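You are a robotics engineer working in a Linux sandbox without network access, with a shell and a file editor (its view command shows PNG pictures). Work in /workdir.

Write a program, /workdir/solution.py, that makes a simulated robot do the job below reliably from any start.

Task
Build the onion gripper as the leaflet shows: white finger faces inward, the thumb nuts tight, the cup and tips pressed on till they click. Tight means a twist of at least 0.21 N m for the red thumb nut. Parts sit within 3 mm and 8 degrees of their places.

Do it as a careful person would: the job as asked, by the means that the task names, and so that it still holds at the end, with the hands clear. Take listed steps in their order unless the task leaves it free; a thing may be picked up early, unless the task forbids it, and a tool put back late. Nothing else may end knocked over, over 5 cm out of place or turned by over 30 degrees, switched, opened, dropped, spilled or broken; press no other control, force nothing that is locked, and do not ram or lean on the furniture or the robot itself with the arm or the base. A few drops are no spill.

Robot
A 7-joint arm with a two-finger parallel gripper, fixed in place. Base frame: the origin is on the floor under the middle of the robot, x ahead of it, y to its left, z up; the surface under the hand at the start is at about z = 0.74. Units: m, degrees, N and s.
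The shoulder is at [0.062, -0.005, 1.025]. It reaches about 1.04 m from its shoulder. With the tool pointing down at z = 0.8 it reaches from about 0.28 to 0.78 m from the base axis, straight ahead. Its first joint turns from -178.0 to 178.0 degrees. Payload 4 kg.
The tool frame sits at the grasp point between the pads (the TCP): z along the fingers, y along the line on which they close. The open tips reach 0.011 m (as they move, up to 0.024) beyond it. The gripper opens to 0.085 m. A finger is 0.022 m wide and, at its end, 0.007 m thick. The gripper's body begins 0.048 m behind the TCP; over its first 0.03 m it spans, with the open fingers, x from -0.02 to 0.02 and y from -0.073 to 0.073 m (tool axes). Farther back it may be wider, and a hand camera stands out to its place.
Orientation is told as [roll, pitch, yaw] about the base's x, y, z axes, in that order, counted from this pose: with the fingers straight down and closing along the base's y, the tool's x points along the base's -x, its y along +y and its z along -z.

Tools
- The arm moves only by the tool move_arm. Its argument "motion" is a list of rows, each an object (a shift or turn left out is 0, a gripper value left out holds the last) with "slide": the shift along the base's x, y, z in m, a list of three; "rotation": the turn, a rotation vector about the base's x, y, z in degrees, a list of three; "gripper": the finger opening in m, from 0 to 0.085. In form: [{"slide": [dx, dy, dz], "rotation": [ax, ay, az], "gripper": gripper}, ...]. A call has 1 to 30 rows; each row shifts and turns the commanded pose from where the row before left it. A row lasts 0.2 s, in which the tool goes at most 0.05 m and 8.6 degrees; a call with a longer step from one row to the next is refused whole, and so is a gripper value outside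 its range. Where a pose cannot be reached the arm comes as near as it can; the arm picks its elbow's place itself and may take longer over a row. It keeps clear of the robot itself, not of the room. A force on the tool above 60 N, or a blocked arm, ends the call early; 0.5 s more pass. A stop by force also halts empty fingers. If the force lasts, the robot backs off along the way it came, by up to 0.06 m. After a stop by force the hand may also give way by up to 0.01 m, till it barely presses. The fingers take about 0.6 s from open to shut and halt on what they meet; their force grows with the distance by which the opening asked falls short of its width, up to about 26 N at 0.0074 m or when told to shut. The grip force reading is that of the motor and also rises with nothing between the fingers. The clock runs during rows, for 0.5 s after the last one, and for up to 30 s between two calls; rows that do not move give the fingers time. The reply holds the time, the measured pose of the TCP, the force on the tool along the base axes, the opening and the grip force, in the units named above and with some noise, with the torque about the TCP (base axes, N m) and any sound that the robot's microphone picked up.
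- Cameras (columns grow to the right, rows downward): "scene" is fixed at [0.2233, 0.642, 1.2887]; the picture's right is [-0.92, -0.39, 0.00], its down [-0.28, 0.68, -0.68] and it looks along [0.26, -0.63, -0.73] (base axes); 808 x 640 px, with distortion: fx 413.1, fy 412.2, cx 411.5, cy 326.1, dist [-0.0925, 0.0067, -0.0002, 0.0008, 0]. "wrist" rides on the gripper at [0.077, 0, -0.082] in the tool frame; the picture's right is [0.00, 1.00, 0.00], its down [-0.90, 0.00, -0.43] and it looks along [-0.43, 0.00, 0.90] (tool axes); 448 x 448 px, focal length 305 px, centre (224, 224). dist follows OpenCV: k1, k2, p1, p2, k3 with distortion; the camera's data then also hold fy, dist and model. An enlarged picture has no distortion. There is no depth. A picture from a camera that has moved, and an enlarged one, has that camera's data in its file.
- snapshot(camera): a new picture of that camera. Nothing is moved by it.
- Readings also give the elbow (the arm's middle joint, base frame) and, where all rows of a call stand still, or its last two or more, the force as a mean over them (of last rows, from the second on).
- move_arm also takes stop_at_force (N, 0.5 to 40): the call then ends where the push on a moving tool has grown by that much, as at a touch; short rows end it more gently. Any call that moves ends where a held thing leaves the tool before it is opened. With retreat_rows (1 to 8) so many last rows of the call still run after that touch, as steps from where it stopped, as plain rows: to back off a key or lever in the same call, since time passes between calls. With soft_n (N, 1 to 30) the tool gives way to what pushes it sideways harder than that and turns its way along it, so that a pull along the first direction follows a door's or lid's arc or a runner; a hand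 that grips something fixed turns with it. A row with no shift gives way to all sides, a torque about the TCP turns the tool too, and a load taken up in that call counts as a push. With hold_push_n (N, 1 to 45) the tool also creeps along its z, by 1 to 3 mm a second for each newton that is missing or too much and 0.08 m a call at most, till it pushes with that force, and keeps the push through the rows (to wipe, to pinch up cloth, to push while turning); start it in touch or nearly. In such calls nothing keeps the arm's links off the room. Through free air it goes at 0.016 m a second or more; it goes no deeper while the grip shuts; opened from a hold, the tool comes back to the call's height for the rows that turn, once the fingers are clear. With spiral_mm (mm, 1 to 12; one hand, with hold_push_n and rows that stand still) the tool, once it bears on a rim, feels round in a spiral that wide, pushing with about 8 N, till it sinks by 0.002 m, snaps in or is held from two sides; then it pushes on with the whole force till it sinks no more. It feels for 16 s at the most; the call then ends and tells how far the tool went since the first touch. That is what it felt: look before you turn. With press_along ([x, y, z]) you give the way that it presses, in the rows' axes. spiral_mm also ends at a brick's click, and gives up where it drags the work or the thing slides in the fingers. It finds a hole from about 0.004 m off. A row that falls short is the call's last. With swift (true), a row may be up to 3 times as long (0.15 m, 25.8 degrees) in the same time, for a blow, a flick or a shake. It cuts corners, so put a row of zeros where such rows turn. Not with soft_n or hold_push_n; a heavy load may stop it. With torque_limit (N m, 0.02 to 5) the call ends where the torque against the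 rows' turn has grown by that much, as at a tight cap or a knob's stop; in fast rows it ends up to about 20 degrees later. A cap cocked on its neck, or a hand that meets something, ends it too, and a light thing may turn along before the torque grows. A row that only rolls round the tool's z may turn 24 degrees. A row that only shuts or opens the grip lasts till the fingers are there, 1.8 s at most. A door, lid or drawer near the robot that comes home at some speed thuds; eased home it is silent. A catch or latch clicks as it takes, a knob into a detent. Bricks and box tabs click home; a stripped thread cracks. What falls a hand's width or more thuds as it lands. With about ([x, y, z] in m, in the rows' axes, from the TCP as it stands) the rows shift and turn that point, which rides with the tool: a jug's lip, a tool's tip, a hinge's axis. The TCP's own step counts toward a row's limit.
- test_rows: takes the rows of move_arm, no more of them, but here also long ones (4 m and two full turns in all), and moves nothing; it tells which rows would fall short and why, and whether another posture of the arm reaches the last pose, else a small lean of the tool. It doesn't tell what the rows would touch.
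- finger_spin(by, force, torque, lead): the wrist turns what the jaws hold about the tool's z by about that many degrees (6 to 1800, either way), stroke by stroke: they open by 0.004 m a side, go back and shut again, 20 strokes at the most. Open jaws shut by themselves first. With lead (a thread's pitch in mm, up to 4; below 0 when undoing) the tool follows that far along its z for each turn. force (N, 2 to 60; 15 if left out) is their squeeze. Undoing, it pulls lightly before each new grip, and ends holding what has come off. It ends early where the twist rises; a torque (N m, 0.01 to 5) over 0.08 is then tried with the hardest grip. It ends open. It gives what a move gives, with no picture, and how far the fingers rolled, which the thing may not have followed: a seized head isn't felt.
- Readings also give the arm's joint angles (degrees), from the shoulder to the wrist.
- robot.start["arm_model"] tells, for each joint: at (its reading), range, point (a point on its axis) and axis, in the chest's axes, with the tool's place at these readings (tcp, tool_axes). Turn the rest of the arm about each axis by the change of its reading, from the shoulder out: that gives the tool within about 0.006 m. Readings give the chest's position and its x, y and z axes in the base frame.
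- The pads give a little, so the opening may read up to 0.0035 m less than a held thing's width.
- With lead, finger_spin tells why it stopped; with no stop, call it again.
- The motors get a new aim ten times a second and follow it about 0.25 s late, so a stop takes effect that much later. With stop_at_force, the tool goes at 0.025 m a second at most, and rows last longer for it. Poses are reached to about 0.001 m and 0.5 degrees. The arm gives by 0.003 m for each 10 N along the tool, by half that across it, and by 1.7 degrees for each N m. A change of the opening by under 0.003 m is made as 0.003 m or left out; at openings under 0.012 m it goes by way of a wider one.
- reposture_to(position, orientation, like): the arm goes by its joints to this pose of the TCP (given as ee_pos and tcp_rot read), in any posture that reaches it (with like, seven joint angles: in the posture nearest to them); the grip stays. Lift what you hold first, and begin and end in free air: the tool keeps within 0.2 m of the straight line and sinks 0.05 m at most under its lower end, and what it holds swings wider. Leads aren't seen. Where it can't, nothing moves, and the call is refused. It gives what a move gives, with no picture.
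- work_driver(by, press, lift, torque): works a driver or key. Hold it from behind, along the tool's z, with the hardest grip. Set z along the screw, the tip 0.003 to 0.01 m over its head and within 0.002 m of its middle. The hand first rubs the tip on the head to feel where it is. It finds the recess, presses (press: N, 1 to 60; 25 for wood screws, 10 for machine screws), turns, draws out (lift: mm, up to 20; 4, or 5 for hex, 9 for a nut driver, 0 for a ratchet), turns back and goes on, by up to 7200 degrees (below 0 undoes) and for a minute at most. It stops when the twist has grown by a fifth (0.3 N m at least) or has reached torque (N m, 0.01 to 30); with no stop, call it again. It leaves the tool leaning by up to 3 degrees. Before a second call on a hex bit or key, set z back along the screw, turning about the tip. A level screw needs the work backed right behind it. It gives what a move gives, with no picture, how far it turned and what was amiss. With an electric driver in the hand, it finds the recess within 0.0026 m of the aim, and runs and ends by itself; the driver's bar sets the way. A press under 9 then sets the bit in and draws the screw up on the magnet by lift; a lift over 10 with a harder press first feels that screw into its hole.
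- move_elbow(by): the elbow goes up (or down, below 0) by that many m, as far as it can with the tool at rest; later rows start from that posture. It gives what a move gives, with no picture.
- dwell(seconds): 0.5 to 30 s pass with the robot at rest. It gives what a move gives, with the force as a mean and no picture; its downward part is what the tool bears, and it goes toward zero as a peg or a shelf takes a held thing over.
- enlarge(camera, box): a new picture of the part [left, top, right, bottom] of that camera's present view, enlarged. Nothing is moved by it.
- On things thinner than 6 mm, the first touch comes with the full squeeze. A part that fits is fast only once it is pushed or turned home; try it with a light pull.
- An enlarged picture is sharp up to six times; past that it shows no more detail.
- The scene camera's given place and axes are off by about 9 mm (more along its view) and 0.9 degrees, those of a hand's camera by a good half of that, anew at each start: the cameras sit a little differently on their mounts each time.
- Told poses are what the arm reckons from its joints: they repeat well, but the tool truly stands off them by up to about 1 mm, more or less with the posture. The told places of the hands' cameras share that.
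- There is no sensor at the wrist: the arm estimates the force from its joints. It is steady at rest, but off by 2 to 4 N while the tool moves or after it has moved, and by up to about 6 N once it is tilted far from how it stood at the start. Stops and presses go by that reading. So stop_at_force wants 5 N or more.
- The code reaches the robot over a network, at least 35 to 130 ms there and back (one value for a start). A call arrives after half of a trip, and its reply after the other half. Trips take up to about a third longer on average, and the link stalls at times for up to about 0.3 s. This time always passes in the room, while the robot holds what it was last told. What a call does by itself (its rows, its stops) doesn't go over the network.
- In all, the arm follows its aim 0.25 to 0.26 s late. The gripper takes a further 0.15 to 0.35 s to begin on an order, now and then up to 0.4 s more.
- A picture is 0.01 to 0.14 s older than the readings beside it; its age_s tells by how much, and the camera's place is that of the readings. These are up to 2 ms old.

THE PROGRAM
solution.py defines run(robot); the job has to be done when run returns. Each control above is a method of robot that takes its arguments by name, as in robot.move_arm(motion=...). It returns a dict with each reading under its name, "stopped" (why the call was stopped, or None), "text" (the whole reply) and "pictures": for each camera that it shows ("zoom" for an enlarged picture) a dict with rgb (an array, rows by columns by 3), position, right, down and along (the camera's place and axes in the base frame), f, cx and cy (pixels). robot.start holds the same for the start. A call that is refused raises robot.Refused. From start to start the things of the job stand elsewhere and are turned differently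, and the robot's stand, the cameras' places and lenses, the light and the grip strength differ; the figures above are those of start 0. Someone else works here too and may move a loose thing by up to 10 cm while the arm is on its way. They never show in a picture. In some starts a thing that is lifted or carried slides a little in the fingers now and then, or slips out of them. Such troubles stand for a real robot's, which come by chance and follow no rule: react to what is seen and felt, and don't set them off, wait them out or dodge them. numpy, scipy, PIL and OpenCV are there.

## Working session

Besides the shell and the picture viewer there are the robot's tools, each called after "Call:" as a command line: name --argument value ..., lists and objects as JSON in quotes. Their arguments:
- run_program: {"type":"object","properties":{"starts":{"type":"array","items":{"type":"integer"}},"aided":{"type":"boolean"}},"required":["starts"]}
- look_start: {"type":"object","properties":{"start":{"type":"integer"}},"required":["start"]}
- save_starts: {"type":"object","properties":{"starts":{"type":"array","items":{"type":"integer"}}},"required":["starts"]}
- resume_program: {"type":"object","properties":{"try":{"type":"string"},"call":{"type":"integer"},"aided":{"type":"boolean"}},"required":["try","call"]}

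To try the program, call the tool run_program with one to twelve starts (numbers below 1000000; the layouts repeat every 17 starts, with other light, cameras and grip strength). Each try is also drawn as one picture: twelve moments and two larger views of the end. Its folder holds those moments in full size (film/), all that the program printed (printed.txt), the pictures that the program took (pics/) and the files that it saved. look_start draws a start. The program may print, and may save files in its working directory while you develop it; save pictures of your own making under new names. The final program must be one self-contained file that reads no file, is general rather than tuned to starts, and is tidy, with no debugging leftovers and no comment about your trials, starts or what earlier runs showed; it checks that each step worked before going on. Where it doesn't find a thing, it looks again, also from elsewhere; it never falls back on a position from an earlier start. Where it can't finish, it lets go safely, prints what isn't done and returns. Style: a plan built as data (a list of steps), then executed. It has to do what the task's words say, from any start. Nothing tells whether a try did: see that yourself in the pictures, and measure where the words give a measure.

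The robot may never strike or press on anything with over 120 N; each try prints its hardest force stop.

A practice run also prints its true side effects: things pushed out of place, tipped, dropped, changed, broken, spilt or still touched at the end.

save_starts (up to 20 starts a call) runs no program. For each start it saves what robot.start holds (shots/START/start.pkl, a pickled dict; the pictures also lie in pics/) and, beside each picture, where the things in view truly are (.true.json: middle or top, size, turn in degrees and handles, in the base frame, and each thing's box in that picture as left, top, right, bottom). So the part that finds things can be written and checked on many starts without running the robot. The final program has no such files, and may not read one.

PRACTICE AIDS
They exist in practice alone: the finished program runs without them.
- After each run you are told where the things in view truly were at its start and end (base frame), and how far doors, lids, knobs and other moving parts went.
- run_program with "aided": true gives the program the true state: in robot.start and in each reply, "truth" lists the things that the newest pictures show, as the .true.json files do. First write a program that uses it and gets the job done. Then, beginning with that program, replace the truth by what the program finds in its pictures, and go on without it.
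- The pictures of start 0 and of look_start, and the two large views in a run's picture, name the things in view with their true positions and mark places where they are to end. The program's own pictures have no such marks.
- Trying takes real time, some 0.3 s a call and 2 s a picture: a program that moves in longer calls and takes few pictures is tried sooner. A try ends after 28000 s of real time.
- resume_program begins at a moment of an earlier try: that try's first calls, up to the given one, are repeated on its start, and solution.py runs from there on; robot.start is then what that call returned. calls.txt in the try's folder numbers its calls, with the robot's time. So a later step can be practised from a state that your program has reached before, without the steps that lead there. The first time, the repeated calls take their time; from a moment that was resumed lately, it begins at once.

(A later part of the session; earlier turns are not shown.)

View /workdir/start0/pics/000_scene.png

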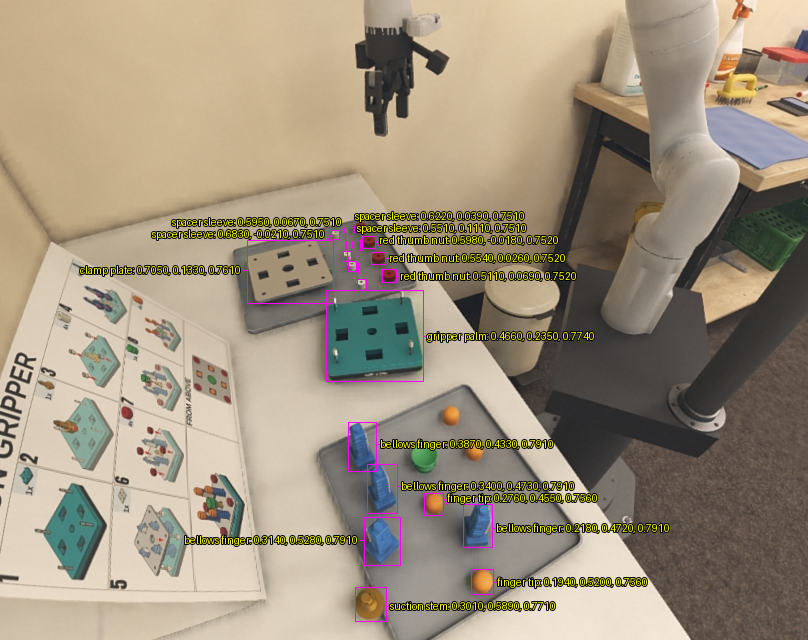

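```bash
cd /workdir; ls runs; ls runs/021_start2 runs/021_start5; cat runs/021_start5/notes.txt | cut -c1-200 | head -150
```

```text
002_start13
003_start13
004_start13
005_start13
005_start16
006_start13
006_start3
007_start13
007_start3
008_start13
009_start13
009_start3
010_start3
011_start13
012_start13
012_start3
013_start13
014_start13
015_start13
016_start13
017_start13
018_start13
019_start13
020_start13
021_start0
021_start1
021_start15
021_start2
021_start4
021_start5
022_start10
022_start11
022_start12
022_start14
022_start15
022_start16
022_start20
022_start6
022_start7
022_start8
022_start9
023_start0
023_start14
023_start7
024_start0
runs/021_start2:
calls.txt
film
film.png
fits
notes.txt
pics
printed.txt
setback39.pkl
setback451.pkl
setback477.pkl
setback501.pkl
solution.py
state00.pkl
state01.pkl
state02.pkl
state03.pkl
state04.pkl
state05.pkl
state06.pkl
state07.pkl
state08.pkl
state09.pkl
state10.pkl
state11.pkl
state12.pkl
state13.pkl
state14.pkl
state15.pkl

runs/021_start5:
calls.txt
film
film.png
fits
notes.txt
pics
printed.txt
setback419.pkl
solution.py
state00.pkl
state01.pkl
state02.pkl
state03.pkl
state04.pkl
state05.pkl
state06.pkl
state07.pkl
state08.pkl
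state09.pkl
state10.pkl
state11.pkl
state12.pkl
state13.pkl
state14.pkl
state15.pkl
state16.pkl
state17.pkl
state18.pkl
state19.pkl
[18 29s] palm [0.59565284 0.29841654 0.74026365] -39.71921184130411 mount [ 1.47 -0.12 -0.46] [-0.15 -0.34  0.13]
[18 29s] STATE state00.pkl call 18
[18 29s] ===== stem
[22 33s] looked for stem [0.372 0.532] [('tip', [0.377, 0.419]), ('tip', [0.316, 0.498]), ('tip', [0.378, 0.471]), ('cup', [0.434, 0.461]), ('finger', [0.509, 0.489]), ('finger', [0.327, 0.566]), ('fi
[25 36s] watch A stem [385.1 531.9 744.5] 0.0 single [0.2 0.1 0.6] 0.94
[28 41s] watch B stem [385.3 531.8 744.6] 0.0 single [0.5 0.  0.6] 0.97
[30 43s] watch C stem [385.6 531.8 745.2] 0.0 single [ 0.1 -0.1  0.2] 0.97
[33 46s] gripped stem 0.0156 39.1 lean 0.3
[34 46s] held stem [-0.11 -0.07  0.    0.    0.    0.  ] 0.83 0.0156
[37 51s] palm [ 0.01 -0.14  0.1 ] 0.02 0.99
[40 53s] held stem [-0.2  -0.05  0.23  0.   -0.05 -0.  ] 0.97 0.0156
[41 53s] palm [-0.    0.11  0.08] 0.0 1.0
[43 55s] settled [ 0.27 -0.17 15.08] [ 0.19  0.07 -0.11]
[44 58s] down [0.49 0.34 1.12] [0.4 0.6 0.9] True
[47 61s] confirm stem [-0.09  0.04  0.98] 0.0 0.97
[47 61s] STATE state01.pkl call 47
[47 61s] ===== sleeve 1
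[51 66s] looked for sleeve [0.774 0.015] [('nut', [0.617, 0.105]), ('nut', [0.661, 0.061]), ('nut', [0.704, 0.017]), ('nut', [0.749, -0.027]), ('plate', [0.811, 0.168]), ('sleeve', [0.702, 0.102]), ('
[54 68s] watch A sleeve [745.2  58.4 744.3] 0.0 single [ 0.6 -0.   1.8] 0.93
[57 72s] watch B sleeve [745.3  58.5 744.5] 0.0 single [0.1 0.  0.2] 0.98
[59 73s] watch C sleeve [745.4  58.5 744.9] 0.0 single [-0.2  0.  -0.1] 1.0
[61 76s] gripped sleeve 0.016 39.0 lean 0.4
[62 76s] held sleeve [ 0.18 -0.03  0.   -0.    0.    0.  ] 0.99 0.016
[65 80s] palm [-0.39  0.1  -0.18] 0.02 0.98
[68 82s] held sleeve [-0.04  0.    0.07 -0.   -0.04  0.  ] 0.93 0.016
[69 82s] palm [ 0.02 -0.16  0.19] 0.0 0.88
[70 83s] settled [ 0.07 -0.14 35.19] [-0.17 -0.12  0.18]
[71 88s] down [0.36 0.05 0.01] [-2.4 -1.5  4.8] False
[74 91s] confirm sleeve [-0.35  0.22  0.6 ] -0.0 0.89
[74 91s] STATE state02.pkl call 74
[74 91s] ===== sleeve 2
[78 94s] watch A sleeve [701.5 102.3 744.3] 0.0 single [0.7 0.2 2. ] 0.93
[81 98s] watch B sleeve [702.  102.3 745.8] 0.0 single [-0.3 -0.1 -0.5] 0.96
[83 100s] watch C sleeve [701.8 102.3 745.4] 0.0 single [-0.2 -0.1 -0.4] 1.0
[85 102s] gripped sleeve 0.0152 38.5 lean 0.1
[86 102s] held sleeve [ 0.13  0.03  0.    0.   -0.   -0.  ] 0.98 0.0152
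[89 107s] palm [ 0.01 -0.18 -0.14] 0.0 0.91
[92 109s] held sleeve [ 0.03  0.01 -0.07 -0.   -0.07  0.  ] 0.89 0.0152
[93 109s] palm [ 0.3  -0.03 -0.05] 0.03 0.75
[94 110s] settled [-0.14 -0.26 35.46] [-0.12  0.    0.34]
[95 115s] down [0.16 0.38 0.18] [-0.8 -2.   1.7] True
[98 117s] confirm sleeve [-0.27 -0.18  0.81] 0.0 0.91
[98 117s] STATE state03.pkl call 98
[98 117s] ===== sleeve 3
[102 121s] watch A sleeve [657.2 146.2 744.3] 0.0 single [0.6 0.2 1.9] 0.93
[105 124s] watch B sleeve [657.4 146.2 744.7] 0.0 single [0.3 0.  0.4] 0.95
[107 126s] watch C sleeve [657.2 145.9 744.2] 0.0 single [ 0.5 -0.2  0.3] 1.0
[109 128s] gripped sleeve 0.0152 38.9 lean 0.0
[110 128s] held sleeve [0.28 0.   0.   0.   0.   0.  ] 0.98 0.0152
[113 132s] palm [0.06 0.25 0.28] -0.1 0.99
[116 135s] held sleeve [-0.16  0.01  0.22  0.    0.04  0.  ] 1.0 0.0152
[117 135s] palm [ 0.19 -0.05  0.31] 0.01 1.0
[118 136s] settled [-0.15 -0.21 34.68] [-0.11 -0.01  0.12]
[119 140s] down [ 0.4   0.06 -0.5 ] [ 0.  -1.9  4.6] False
[122 143s] confirm sleeve [-0.28  0.37  0.42] 0.0 0.8
[122 143s] STATE state04.pkl call 122
[122 143s] ===== sleeve 4
[126 147s] watch A sleeve [789.1  14.7 744.3] 0.0 single [ 0.5 -0.   1.9] 0.97
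[129 151s] watch B sleeve [789.3  14.7 745.1] 0.0 single [0.2 0.  0.4] 0.97
[131 153s] watch C sleeve [789.4  14.8 745.3] 0.0 single [-0.3  0.1 -0.4] 1.0
[133 155s] gripped sleeve 0.016 38.7 lean 8.0
[134 155s] held sleeve [ 0.07 -0.04  0.   -0.   -0.    0.  ] 0.9 0.016
[137 160s] palm [0.17 0.19 0.13] 0.03 1.0
[140 162s] held sleeve [-0.    0.02  0.02 -0.    0.05  0.  ] 0.92 0.016
[141 162s] palm [-0.16  0.16  0.33] -0.02 0.98
[142 163s] settled [-2.400e-01 -1.000e-02  3.552e+01] [ 0.11 -0.01 -0.01]
[143 168s] down [0.16 0.25 0.54] [-1.1 -0.6  1.5] True
[146 170s] confirm sleeve [-0.52 -0.34  1.32] -0.0 0.83
[146 170s] STATE state05.pkl call 146
[146 170s] ===== finger 1
[150 175s] watch A finger [464.6 528.6 744.4] -38.8 single [0.  0.  0.2] 1.0
[153 178s] watch B finger [464.7 528.6 744.3] -38.8 single [0.3 0.2 0.5] 0.99
[155 181s] watch C finger [464.8 528.6 744.6] -38.8 single [ 0.2 -0.   0.7] 0.92
[157 183s] gripped finger 0.0204 39.2 lean 0.3
[158 183s] held finger [ 0.31  0.2   0.   -0.    0.   -0.01] 0.87 0.0204
[161 189s] palm [-0.04  0.09 -0.18] -0.02 1.0
[164 192s] held finger [ 0.01 -0.01  0.02  0.51 -0.   -0.03] 0.97 0.0204
[165 192s] palm [-0.11 -0.21  0.06] -0.05 0.95
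[169 196s] settled [-0.42 -0.13 14.93] [-0.   -0.   -0.05]
[170 198s] down [ 0.6  -0.13  0.38] [ 0.6 -0.2  6.8] False
[173 201s] confirm finger [-0.16 -0.33 -0.04] -0.2 0.95
[173 201s] STATE state06.pkl call 173
[173 201s] ===== finger 2
[177 206s] watch A finger [512.9 489.9 744.3] -38.7 single [0.  0.  0.2] 1.0
[180 209s] watch B finger [513.1 490.  744.7] -38.8 single [0.1 0.1 0.2] 0.96
[182 212s] watch C finger [513.2 490.  745. ] -38.7 single [ 0.4 -0.1  0.3] 0.96
[186 216s] gripped finger 0.0204 39.4 lean 0.1
[187 216s] held finger [ 0.28  0.61  0.    0.   -0.   -0.21] 0.89 0.0204
[190 220s] palm [-0.12 -0.46  0.02] 0.15 0.97
[193 222s] held finger [ 0.05 -0.06 -0.53  0.59 -0.   -0.07] 0.87 0.0204
[194 222s] palm [-0.18  0.28  0.1 ] 0.07 0.89
[195 224s] settled [-0.16  0.15 14.63] [-0.21 -0.09 -0.01]
[196 226s] down [0.55 0.04 0.28] [-1.  -0.1  6.5] False
[199 229s] confirm finger [ 0.22 -0.39  0.03] -0.5 0.96
[199 229s] STATE state07.pkl call 199
[199 229s] ===== finger 3
[203 234s] watch A finger [326.6 565.9 744.2] -30.2 single [0.  0.  0.1] 1.0
[206 237s] watch B finger [326.8 566.  745.1] -30.2 single [-0.  -0.2 -0.2] 0.99
[208 240s] watch C finger [326.9 566.  745.3] -30.2 single [ 0.1 -0.3 -0.1] 0.94
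[214 245s] gripped finger 0.0204 40.0 lean 0.0
[215 245s] held finger [-0.17  0.36  0.   -0.    0.    0.48] 0.93 0.0204
[218 250s] palm [ 0.9  -0.49 -0.38] -0.2 1.0
[221 253s] held finger [-0.1  -0.05 -0.44  0.47 -0.    0.01] 0.82 0.0204
[222 253s] palm [-0.39  0.4  -0.11] 0.02 0.69
[227 257s] settled [ 0.43  0.33 14.49] [0.39 0.16 0.24]
[228 260s] down [0.49 0.93 0.84] [0.  0.7 1.6] True
[231 263s] confirm finger [ 0.43 -0.5   0.48] -0.0 0.98
[231 263s] STATE state08.pkl call 231
[231 263s] ===== finger 4
[235 267s] watch A finger [416.1 567.1 744.2] -38.6 single [-0.1  0.1  0.6] 0.99
[238 270s] watch B finger [415.9 567.3 745.2] -38.6 single [ 0.1 -0.  -0. ] 0.99
[240 273s] watch C finger [415.9 567.3 745.4] -38.6 single [-0.1 -0.   0.1] 0.97
[242 275s] gripped finger 0.016 38.7 lean 0.0
[243 275s] held finger [-0.07  0.19 -0.   -0.    0.   -0.2 ] 0.94 0.016
[246 282s] palm [0.05 0.06 0.04] 0.01 0.99
[249 285s] held finger [ 0.09 -0.06 -1.01 -0.    0.71  0.06] 0.91 0.016
[250 285s] palm [ 0.17 -0.01  0.12] 0.07 0.97
[255 289s] settled [ 0.32 -0.51 15.47] [-0.01 -0.01 -0.38]
[256 292s] down [-0.27  0.08  0.52] [-1.2  0.   2.9] True
[259 295s] confirm finger [0.5  0.09 0.76] -0.4 0.83
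[259 295s] STATE state09.pkl call 259
[259 295s] ===== plate
[263 298s] watch A plate [811.5 167.9 759. ] 44.9 single [ 0.   0.1 -0.2] 1.0
[266 302s] watch B plate [811.4 167.9 759. ] 44.9 single [-0.1 -0.1  0.1] 1.0
[269 306s] gripped plate 0.0632 38.5 lean 8.8
[270 306s] held plate [ 0.36  0.44 -0.37 -0.04 -0.03 -0.1 ] 1.0 0.0632
[273 311s] palm [-0.3  -0.36 -0.03] 0.21 1.0
[276 314s] held plate [ 0.05  0.07 -0.07  0.03  0.03  0.02] 0.99 0.0632
[281 318s] settled [-0.42 -0.54 71.85] [-0.14 -0.02 -0.01]
[282 321s] lowered 49.4 [-1.  -2.  -3.2] None
[283 321s] held plate [ 0.    0.01 -0.02 -0.01 -0.04 -0.  ] 0.93 0.0632
[284 322s] lowered 43.8 [-0.7 -0.5 -0.9] None
[285 322s] held plate [-0.01  0.02 -0.12  0.09  0.01 -0.02] 0.86 0.0632
[289 326s] confirm plate [-0.51 -0.65  0.92 -0.01 -0.26 -0.06] 0.97
[289 326s] STATE state10.pkl call 289
[289 326s] ===== nut 1
[293 331s] watch A nut [704.5  17.6 744.3] 0.0 single [-0.  -0.  -0.1] 0.68
[296 336s] watch B nut [704.8  17.4 745.3] 0.0 single [-0.7 -0.2 -1. ] 0.79
[298 338s] watch C nut [704.8  17.3 745.4] 0.0 single [-0.6 -0.1 -0.7] 0.83
[302 342s] gripped nut 0.028 39.3 lean 0.1
[303 342s] held nut [-0.02 -0.05  0.   -0.   -0.    0.  ] 0.74 0.028
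[306 347s] palm [0.13 0.85 1.  ] -0.03 0.93
[309 349s] held nut [ 0.15 -0.   -0.17  0.   -0.02  0.  ] 0.82 0.028
[310 349s] pin [-0.57 -1.01  0.  ] 0.98
[311 351s] settled [-0.2  -0.09 15.4 ] [ 0.16 -0.13 -0.22]
[312 353s] down [0.05 0.14 6.02] [-2.4 -0.1  4. ] False
[312 353s] stroke 270 0.0 315.0
[317 367s] turned 270 [ 0.5 -0.5  2.6] 0.0276 0.0276 [-1.8 -0.8  4.1] 0.0 
[320 370s] confirm nut [-0.82  0.22  5.76] 0.0 0.86
[320 370s] STATE state11.pkl call 320
```

```bash
cd /workdir; cat > dev/stats.py <<'E'
import sys,glob,re,collections,numpy as np
D=collections.defaultdict(list)
for pat in sys.argv[1:]:
  for fn in glob.glob('/workdir/runs/%s*/notes.txt'%pat):
    step='';prev=''
    for l in open(fn):
        w=l.split()[2:]
        if not w: continue
        if w[0]=='=====': step=w[1]
        try:
            if w[0]=='watch' and len(w)>4: D['watch',w[1],w[2]].append(float(w[-1]))
            elif w[0]=='held': D['held','first' if prev=='gripped' else 'later',w[1]].append(float(w[-2]))
            elif w[0]=='palm' and len(w)<12 and 'mount' not in l: D['palm','hover' if prev=='held' and seen else 'high',step].append(float(w[-1])); seen=True
            elif w[0]=='pin': D['pin',step].append(float(w[-1]))
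            elif w[0]=='confirm':
                D['confirm',w[1]].append(float(w[-1])); v=[float(x) for x in l[l.index('[',3)+1:l.rindex(']')].split()]; D['confz',w[1]].append(v[2])
        except ValueError: pass
        if w[0]=='gripped': seen=False
        prev=w[0]
for k in sorted(D):
    v=np.sort(D[k]); print(' '.join(k).ljust(20),len(v),v[:4],'med',np.median(v),'max',v[-1])
E
python3 dev/stats.py 021 022
```

```text
confirm cup          14 [0.94 0.99 0.99 0.99] med 0.99 max 1.0
confirm finger       64 [0.77 0.78 0.79 0.79] med 0.835 max 1.0
confirm nut          60 [0.27 0.45 0.63 0.69] med 0.84 max 0.91
confirm plate        15 [0.9  0.91 0.93 0.93] med 0.95 max 0.97
confirm sleeve       64 [0.73 0.76 0.76 0.78] med 0.87 max 0.94
confirm stem         15 [0.93 0.96 0.96 0.97] med 0.98 max 0.99
confirm tip          55 [0.94 0.94 0.99 0.99] med 1.0 max 1.0
confz cup            14 [-0.69 -0.5  -0.5  -0.5 ] med -0.395 max 0.06
confz finger         64 [-0.74 -0.69 -0.64 -0.55] med 0.08 max 1.78
confz nut            60 [1.25 1.91 3.57 3.72] med 5.275 max 6.44
confz plate          15 [0.1  0.38 0.45 0.48] med 0.71 max 2.18
confz sleeve         64 [-0.58 -0.44 -0.44 -0.38] med 0.8 max 3.18
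confz stem           15 [0.49 0.57 0.63 0.65] med 0.78 max 1.33
confz tip            55 [-0.31  0.12  0.23  0.34] med 0.79 max 1.36
held first cup       17 [0.55 0.56 0.61 0.69] med 0.86 max 0.94
held first finger    65 [0.55 0.6  0.68 0.72] med 0.85 max 0.99
held first nut       60 [0.61 0.63 0.64 0.64] med 0.725 max 0.87
held first plate     18 [0.98 0.99 1.   1.  ] med 1.0 max 1.0
held first sleeve    64 [0.53 0.82 0.86 0.88] med 0.98 max 1.0
held first stem      16 [0.73 0.75 0.78 0.83] med 0.88 max 0.97
held first tip       59 [0.44 0.48 0.52 0.66] med 0.8 max 0.89
held later cup       17 [0.64 0.87 0.88 0.89] med 0.92 max 0.94
held later finger    65 [0.06 0.71 0.74 0.76] med 0.88 max 0.98
held later nut       60 [0.65 0.7  0.7  0.7 ] med 0.79 max 0.88
held later plate     45 [0.82 0.83 0.84 0.84] med 0.93 max 1.0
held later sleeve    64 [0.79 0.83 0.85 0.86] med 0.92 max 1.0
held later stem      15 [0.8  0.84 0.88 0.89] med 0.95 max 0.97
held later tip       58 [0.58 0.76 0.77 0.78] med 0.89 max 0.98
numpy/_core/fromnumeric.py:3860: RuntimeWarning: Mean of empty slice.
  return _methods._mean(a, axis=axis, dtype=dtype,
numpy/_core/_methods.py:144: RuntimeWarning: invalid value encountered in scalar divide
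  ret = ret.dtype.type(ret / rcount)
Traceback (most recent call last):
  File "/workdir/dev/stats.py", line 21, in <module>
    v=np.sort(D[k]); print(' '.join(k).ljust(20),len(v),v[:4],'med',np.median(v),'max',v[-1])
                                                                                       ~^^^^
IndexError: index -1 is out of bounds for axis 0 with size 0
```

```bash
cd /workdir; sed -i 's/^for k in sorted(D):/for k in sorted(k for k in D if D[k]):/' dev/stats.py; python3 dev/stats.py 021 022 | tail -n +29; grep -h "^\S* \S* palm \[" runs/02[12]*/notes.txt | grep -v mount | awk '{print $NF}' | sort -n | head -20 | tr '\n' ' '
```

```text
palm high cup        17 [0.92 0.94 0.95 0.95] med 0.96 max 0.99
palm high finger     67 [0.89 0.89 0.93 0.93] med 0.99 max 1.0
palm high nut        60 [0.68 0.69 0.7  0.7 ] med 0.89 max 0.98
palm high plate      15 [0.78 0.85 0.9  0.9 ] med 0.97 max 1.0
palm high sleeve     64 [0.81 0.81 0.82 0.84] med 0.98 max 1.0
palm high stem       15 [0.98 0.98 0.98 0.99] med 0.99 max 0.99
palm high tip        58 [0.68 0.7  0.78 0.85] med 0.94 max 0.99
palm hover finger    62 [0.62 0.69 0.69 0.73] med 0.925 max 1.0
palm hover sleeve    64 [0.7  0.73 0.73 0.73] med 0.98 max 1.0
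palm hover stem      15 [0.88 0.89 0.91 0.93] med 0.98 max 1.0
pin cup              17 [0.2  0.22 0.23 0.92] med 0.96 max 1.0
pin nut              60 [0.61 0.7  0.81 0.81] med 0.92 max 1.0
pin tip              58 [0.   0.7  0.85 0.86] med 0.935 max 1.0
watch A cup          18 [0.94 0.96 0.96 0.96] med 0.98 max 1.0
watch A finger       65 [0.92 0.97 0.97 0.97] med 0.99 max 1.0
watch A nut          60 [0.67 0.67 0.67 0.67] med 0.68 max 0.71
watch A plate        19 [1. 1. 1. 1.] med 1.0 max 1.0
watch A sleeve       65 [0.88 0.89 0.89 0.89] med 0.94 max 0.98
watch A stem         16 [0.91 0.93 0.94 0.94] med 0.95 max 0.97
watch A tip          60 [0.52 0.91 0.95 0.97] med 1.0 max 1.0
watch B cup          18 [0.   0.9  0.94 0.96] med 0.98 max 1.0
watch B finger       65 [0.74 0.81 0.82 0.88] med 0.99 max 1.0
watch B nut          60 [0.65 0.66 0.66 0.67] med 0.74 max 0.87
watch B plate        19 [0.99 0.99 1.   1.  ] med 1.0 max 1.0
watch B sleeve       65 [0.12 0.88 0.9  0.9 ] med 0.96 max 0.99
watch B stem         16 [0.92 0.93 0.94 0.95] med 0.965 max 0.98
watch B tip          60 [0.48 0.79 0.8  0.86] med 1.0 max 1.0
watch C cup          17 [0.89 0.92 0.93 0.94] med 0.96 max 1.0
watch C finger       65 [0.74 0.76 0.79 0.79] med 0.95 max 1.0
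watch C nut          60 [0.64 0.65 0.66 0.66] med 0.77 max 0.87
watch C sleeve       64 [0.84 0.88 0.89 0.91] med 1.0 max 1.0
watch C stem         16 [0.94 0.95 0.95 0.96] med 0.97 max 0.99
watch C tip          60 [0.36 0.51 0.52 0.53] med 0.66 max 0.89
0.62 0.68 0.68 0.69 0.69 0.69 0.7 0.7 0.7 0.7 0.7 0.73 0.73 0.73 0.73 0.74 0.74 0.74 0.74 0.74 
```

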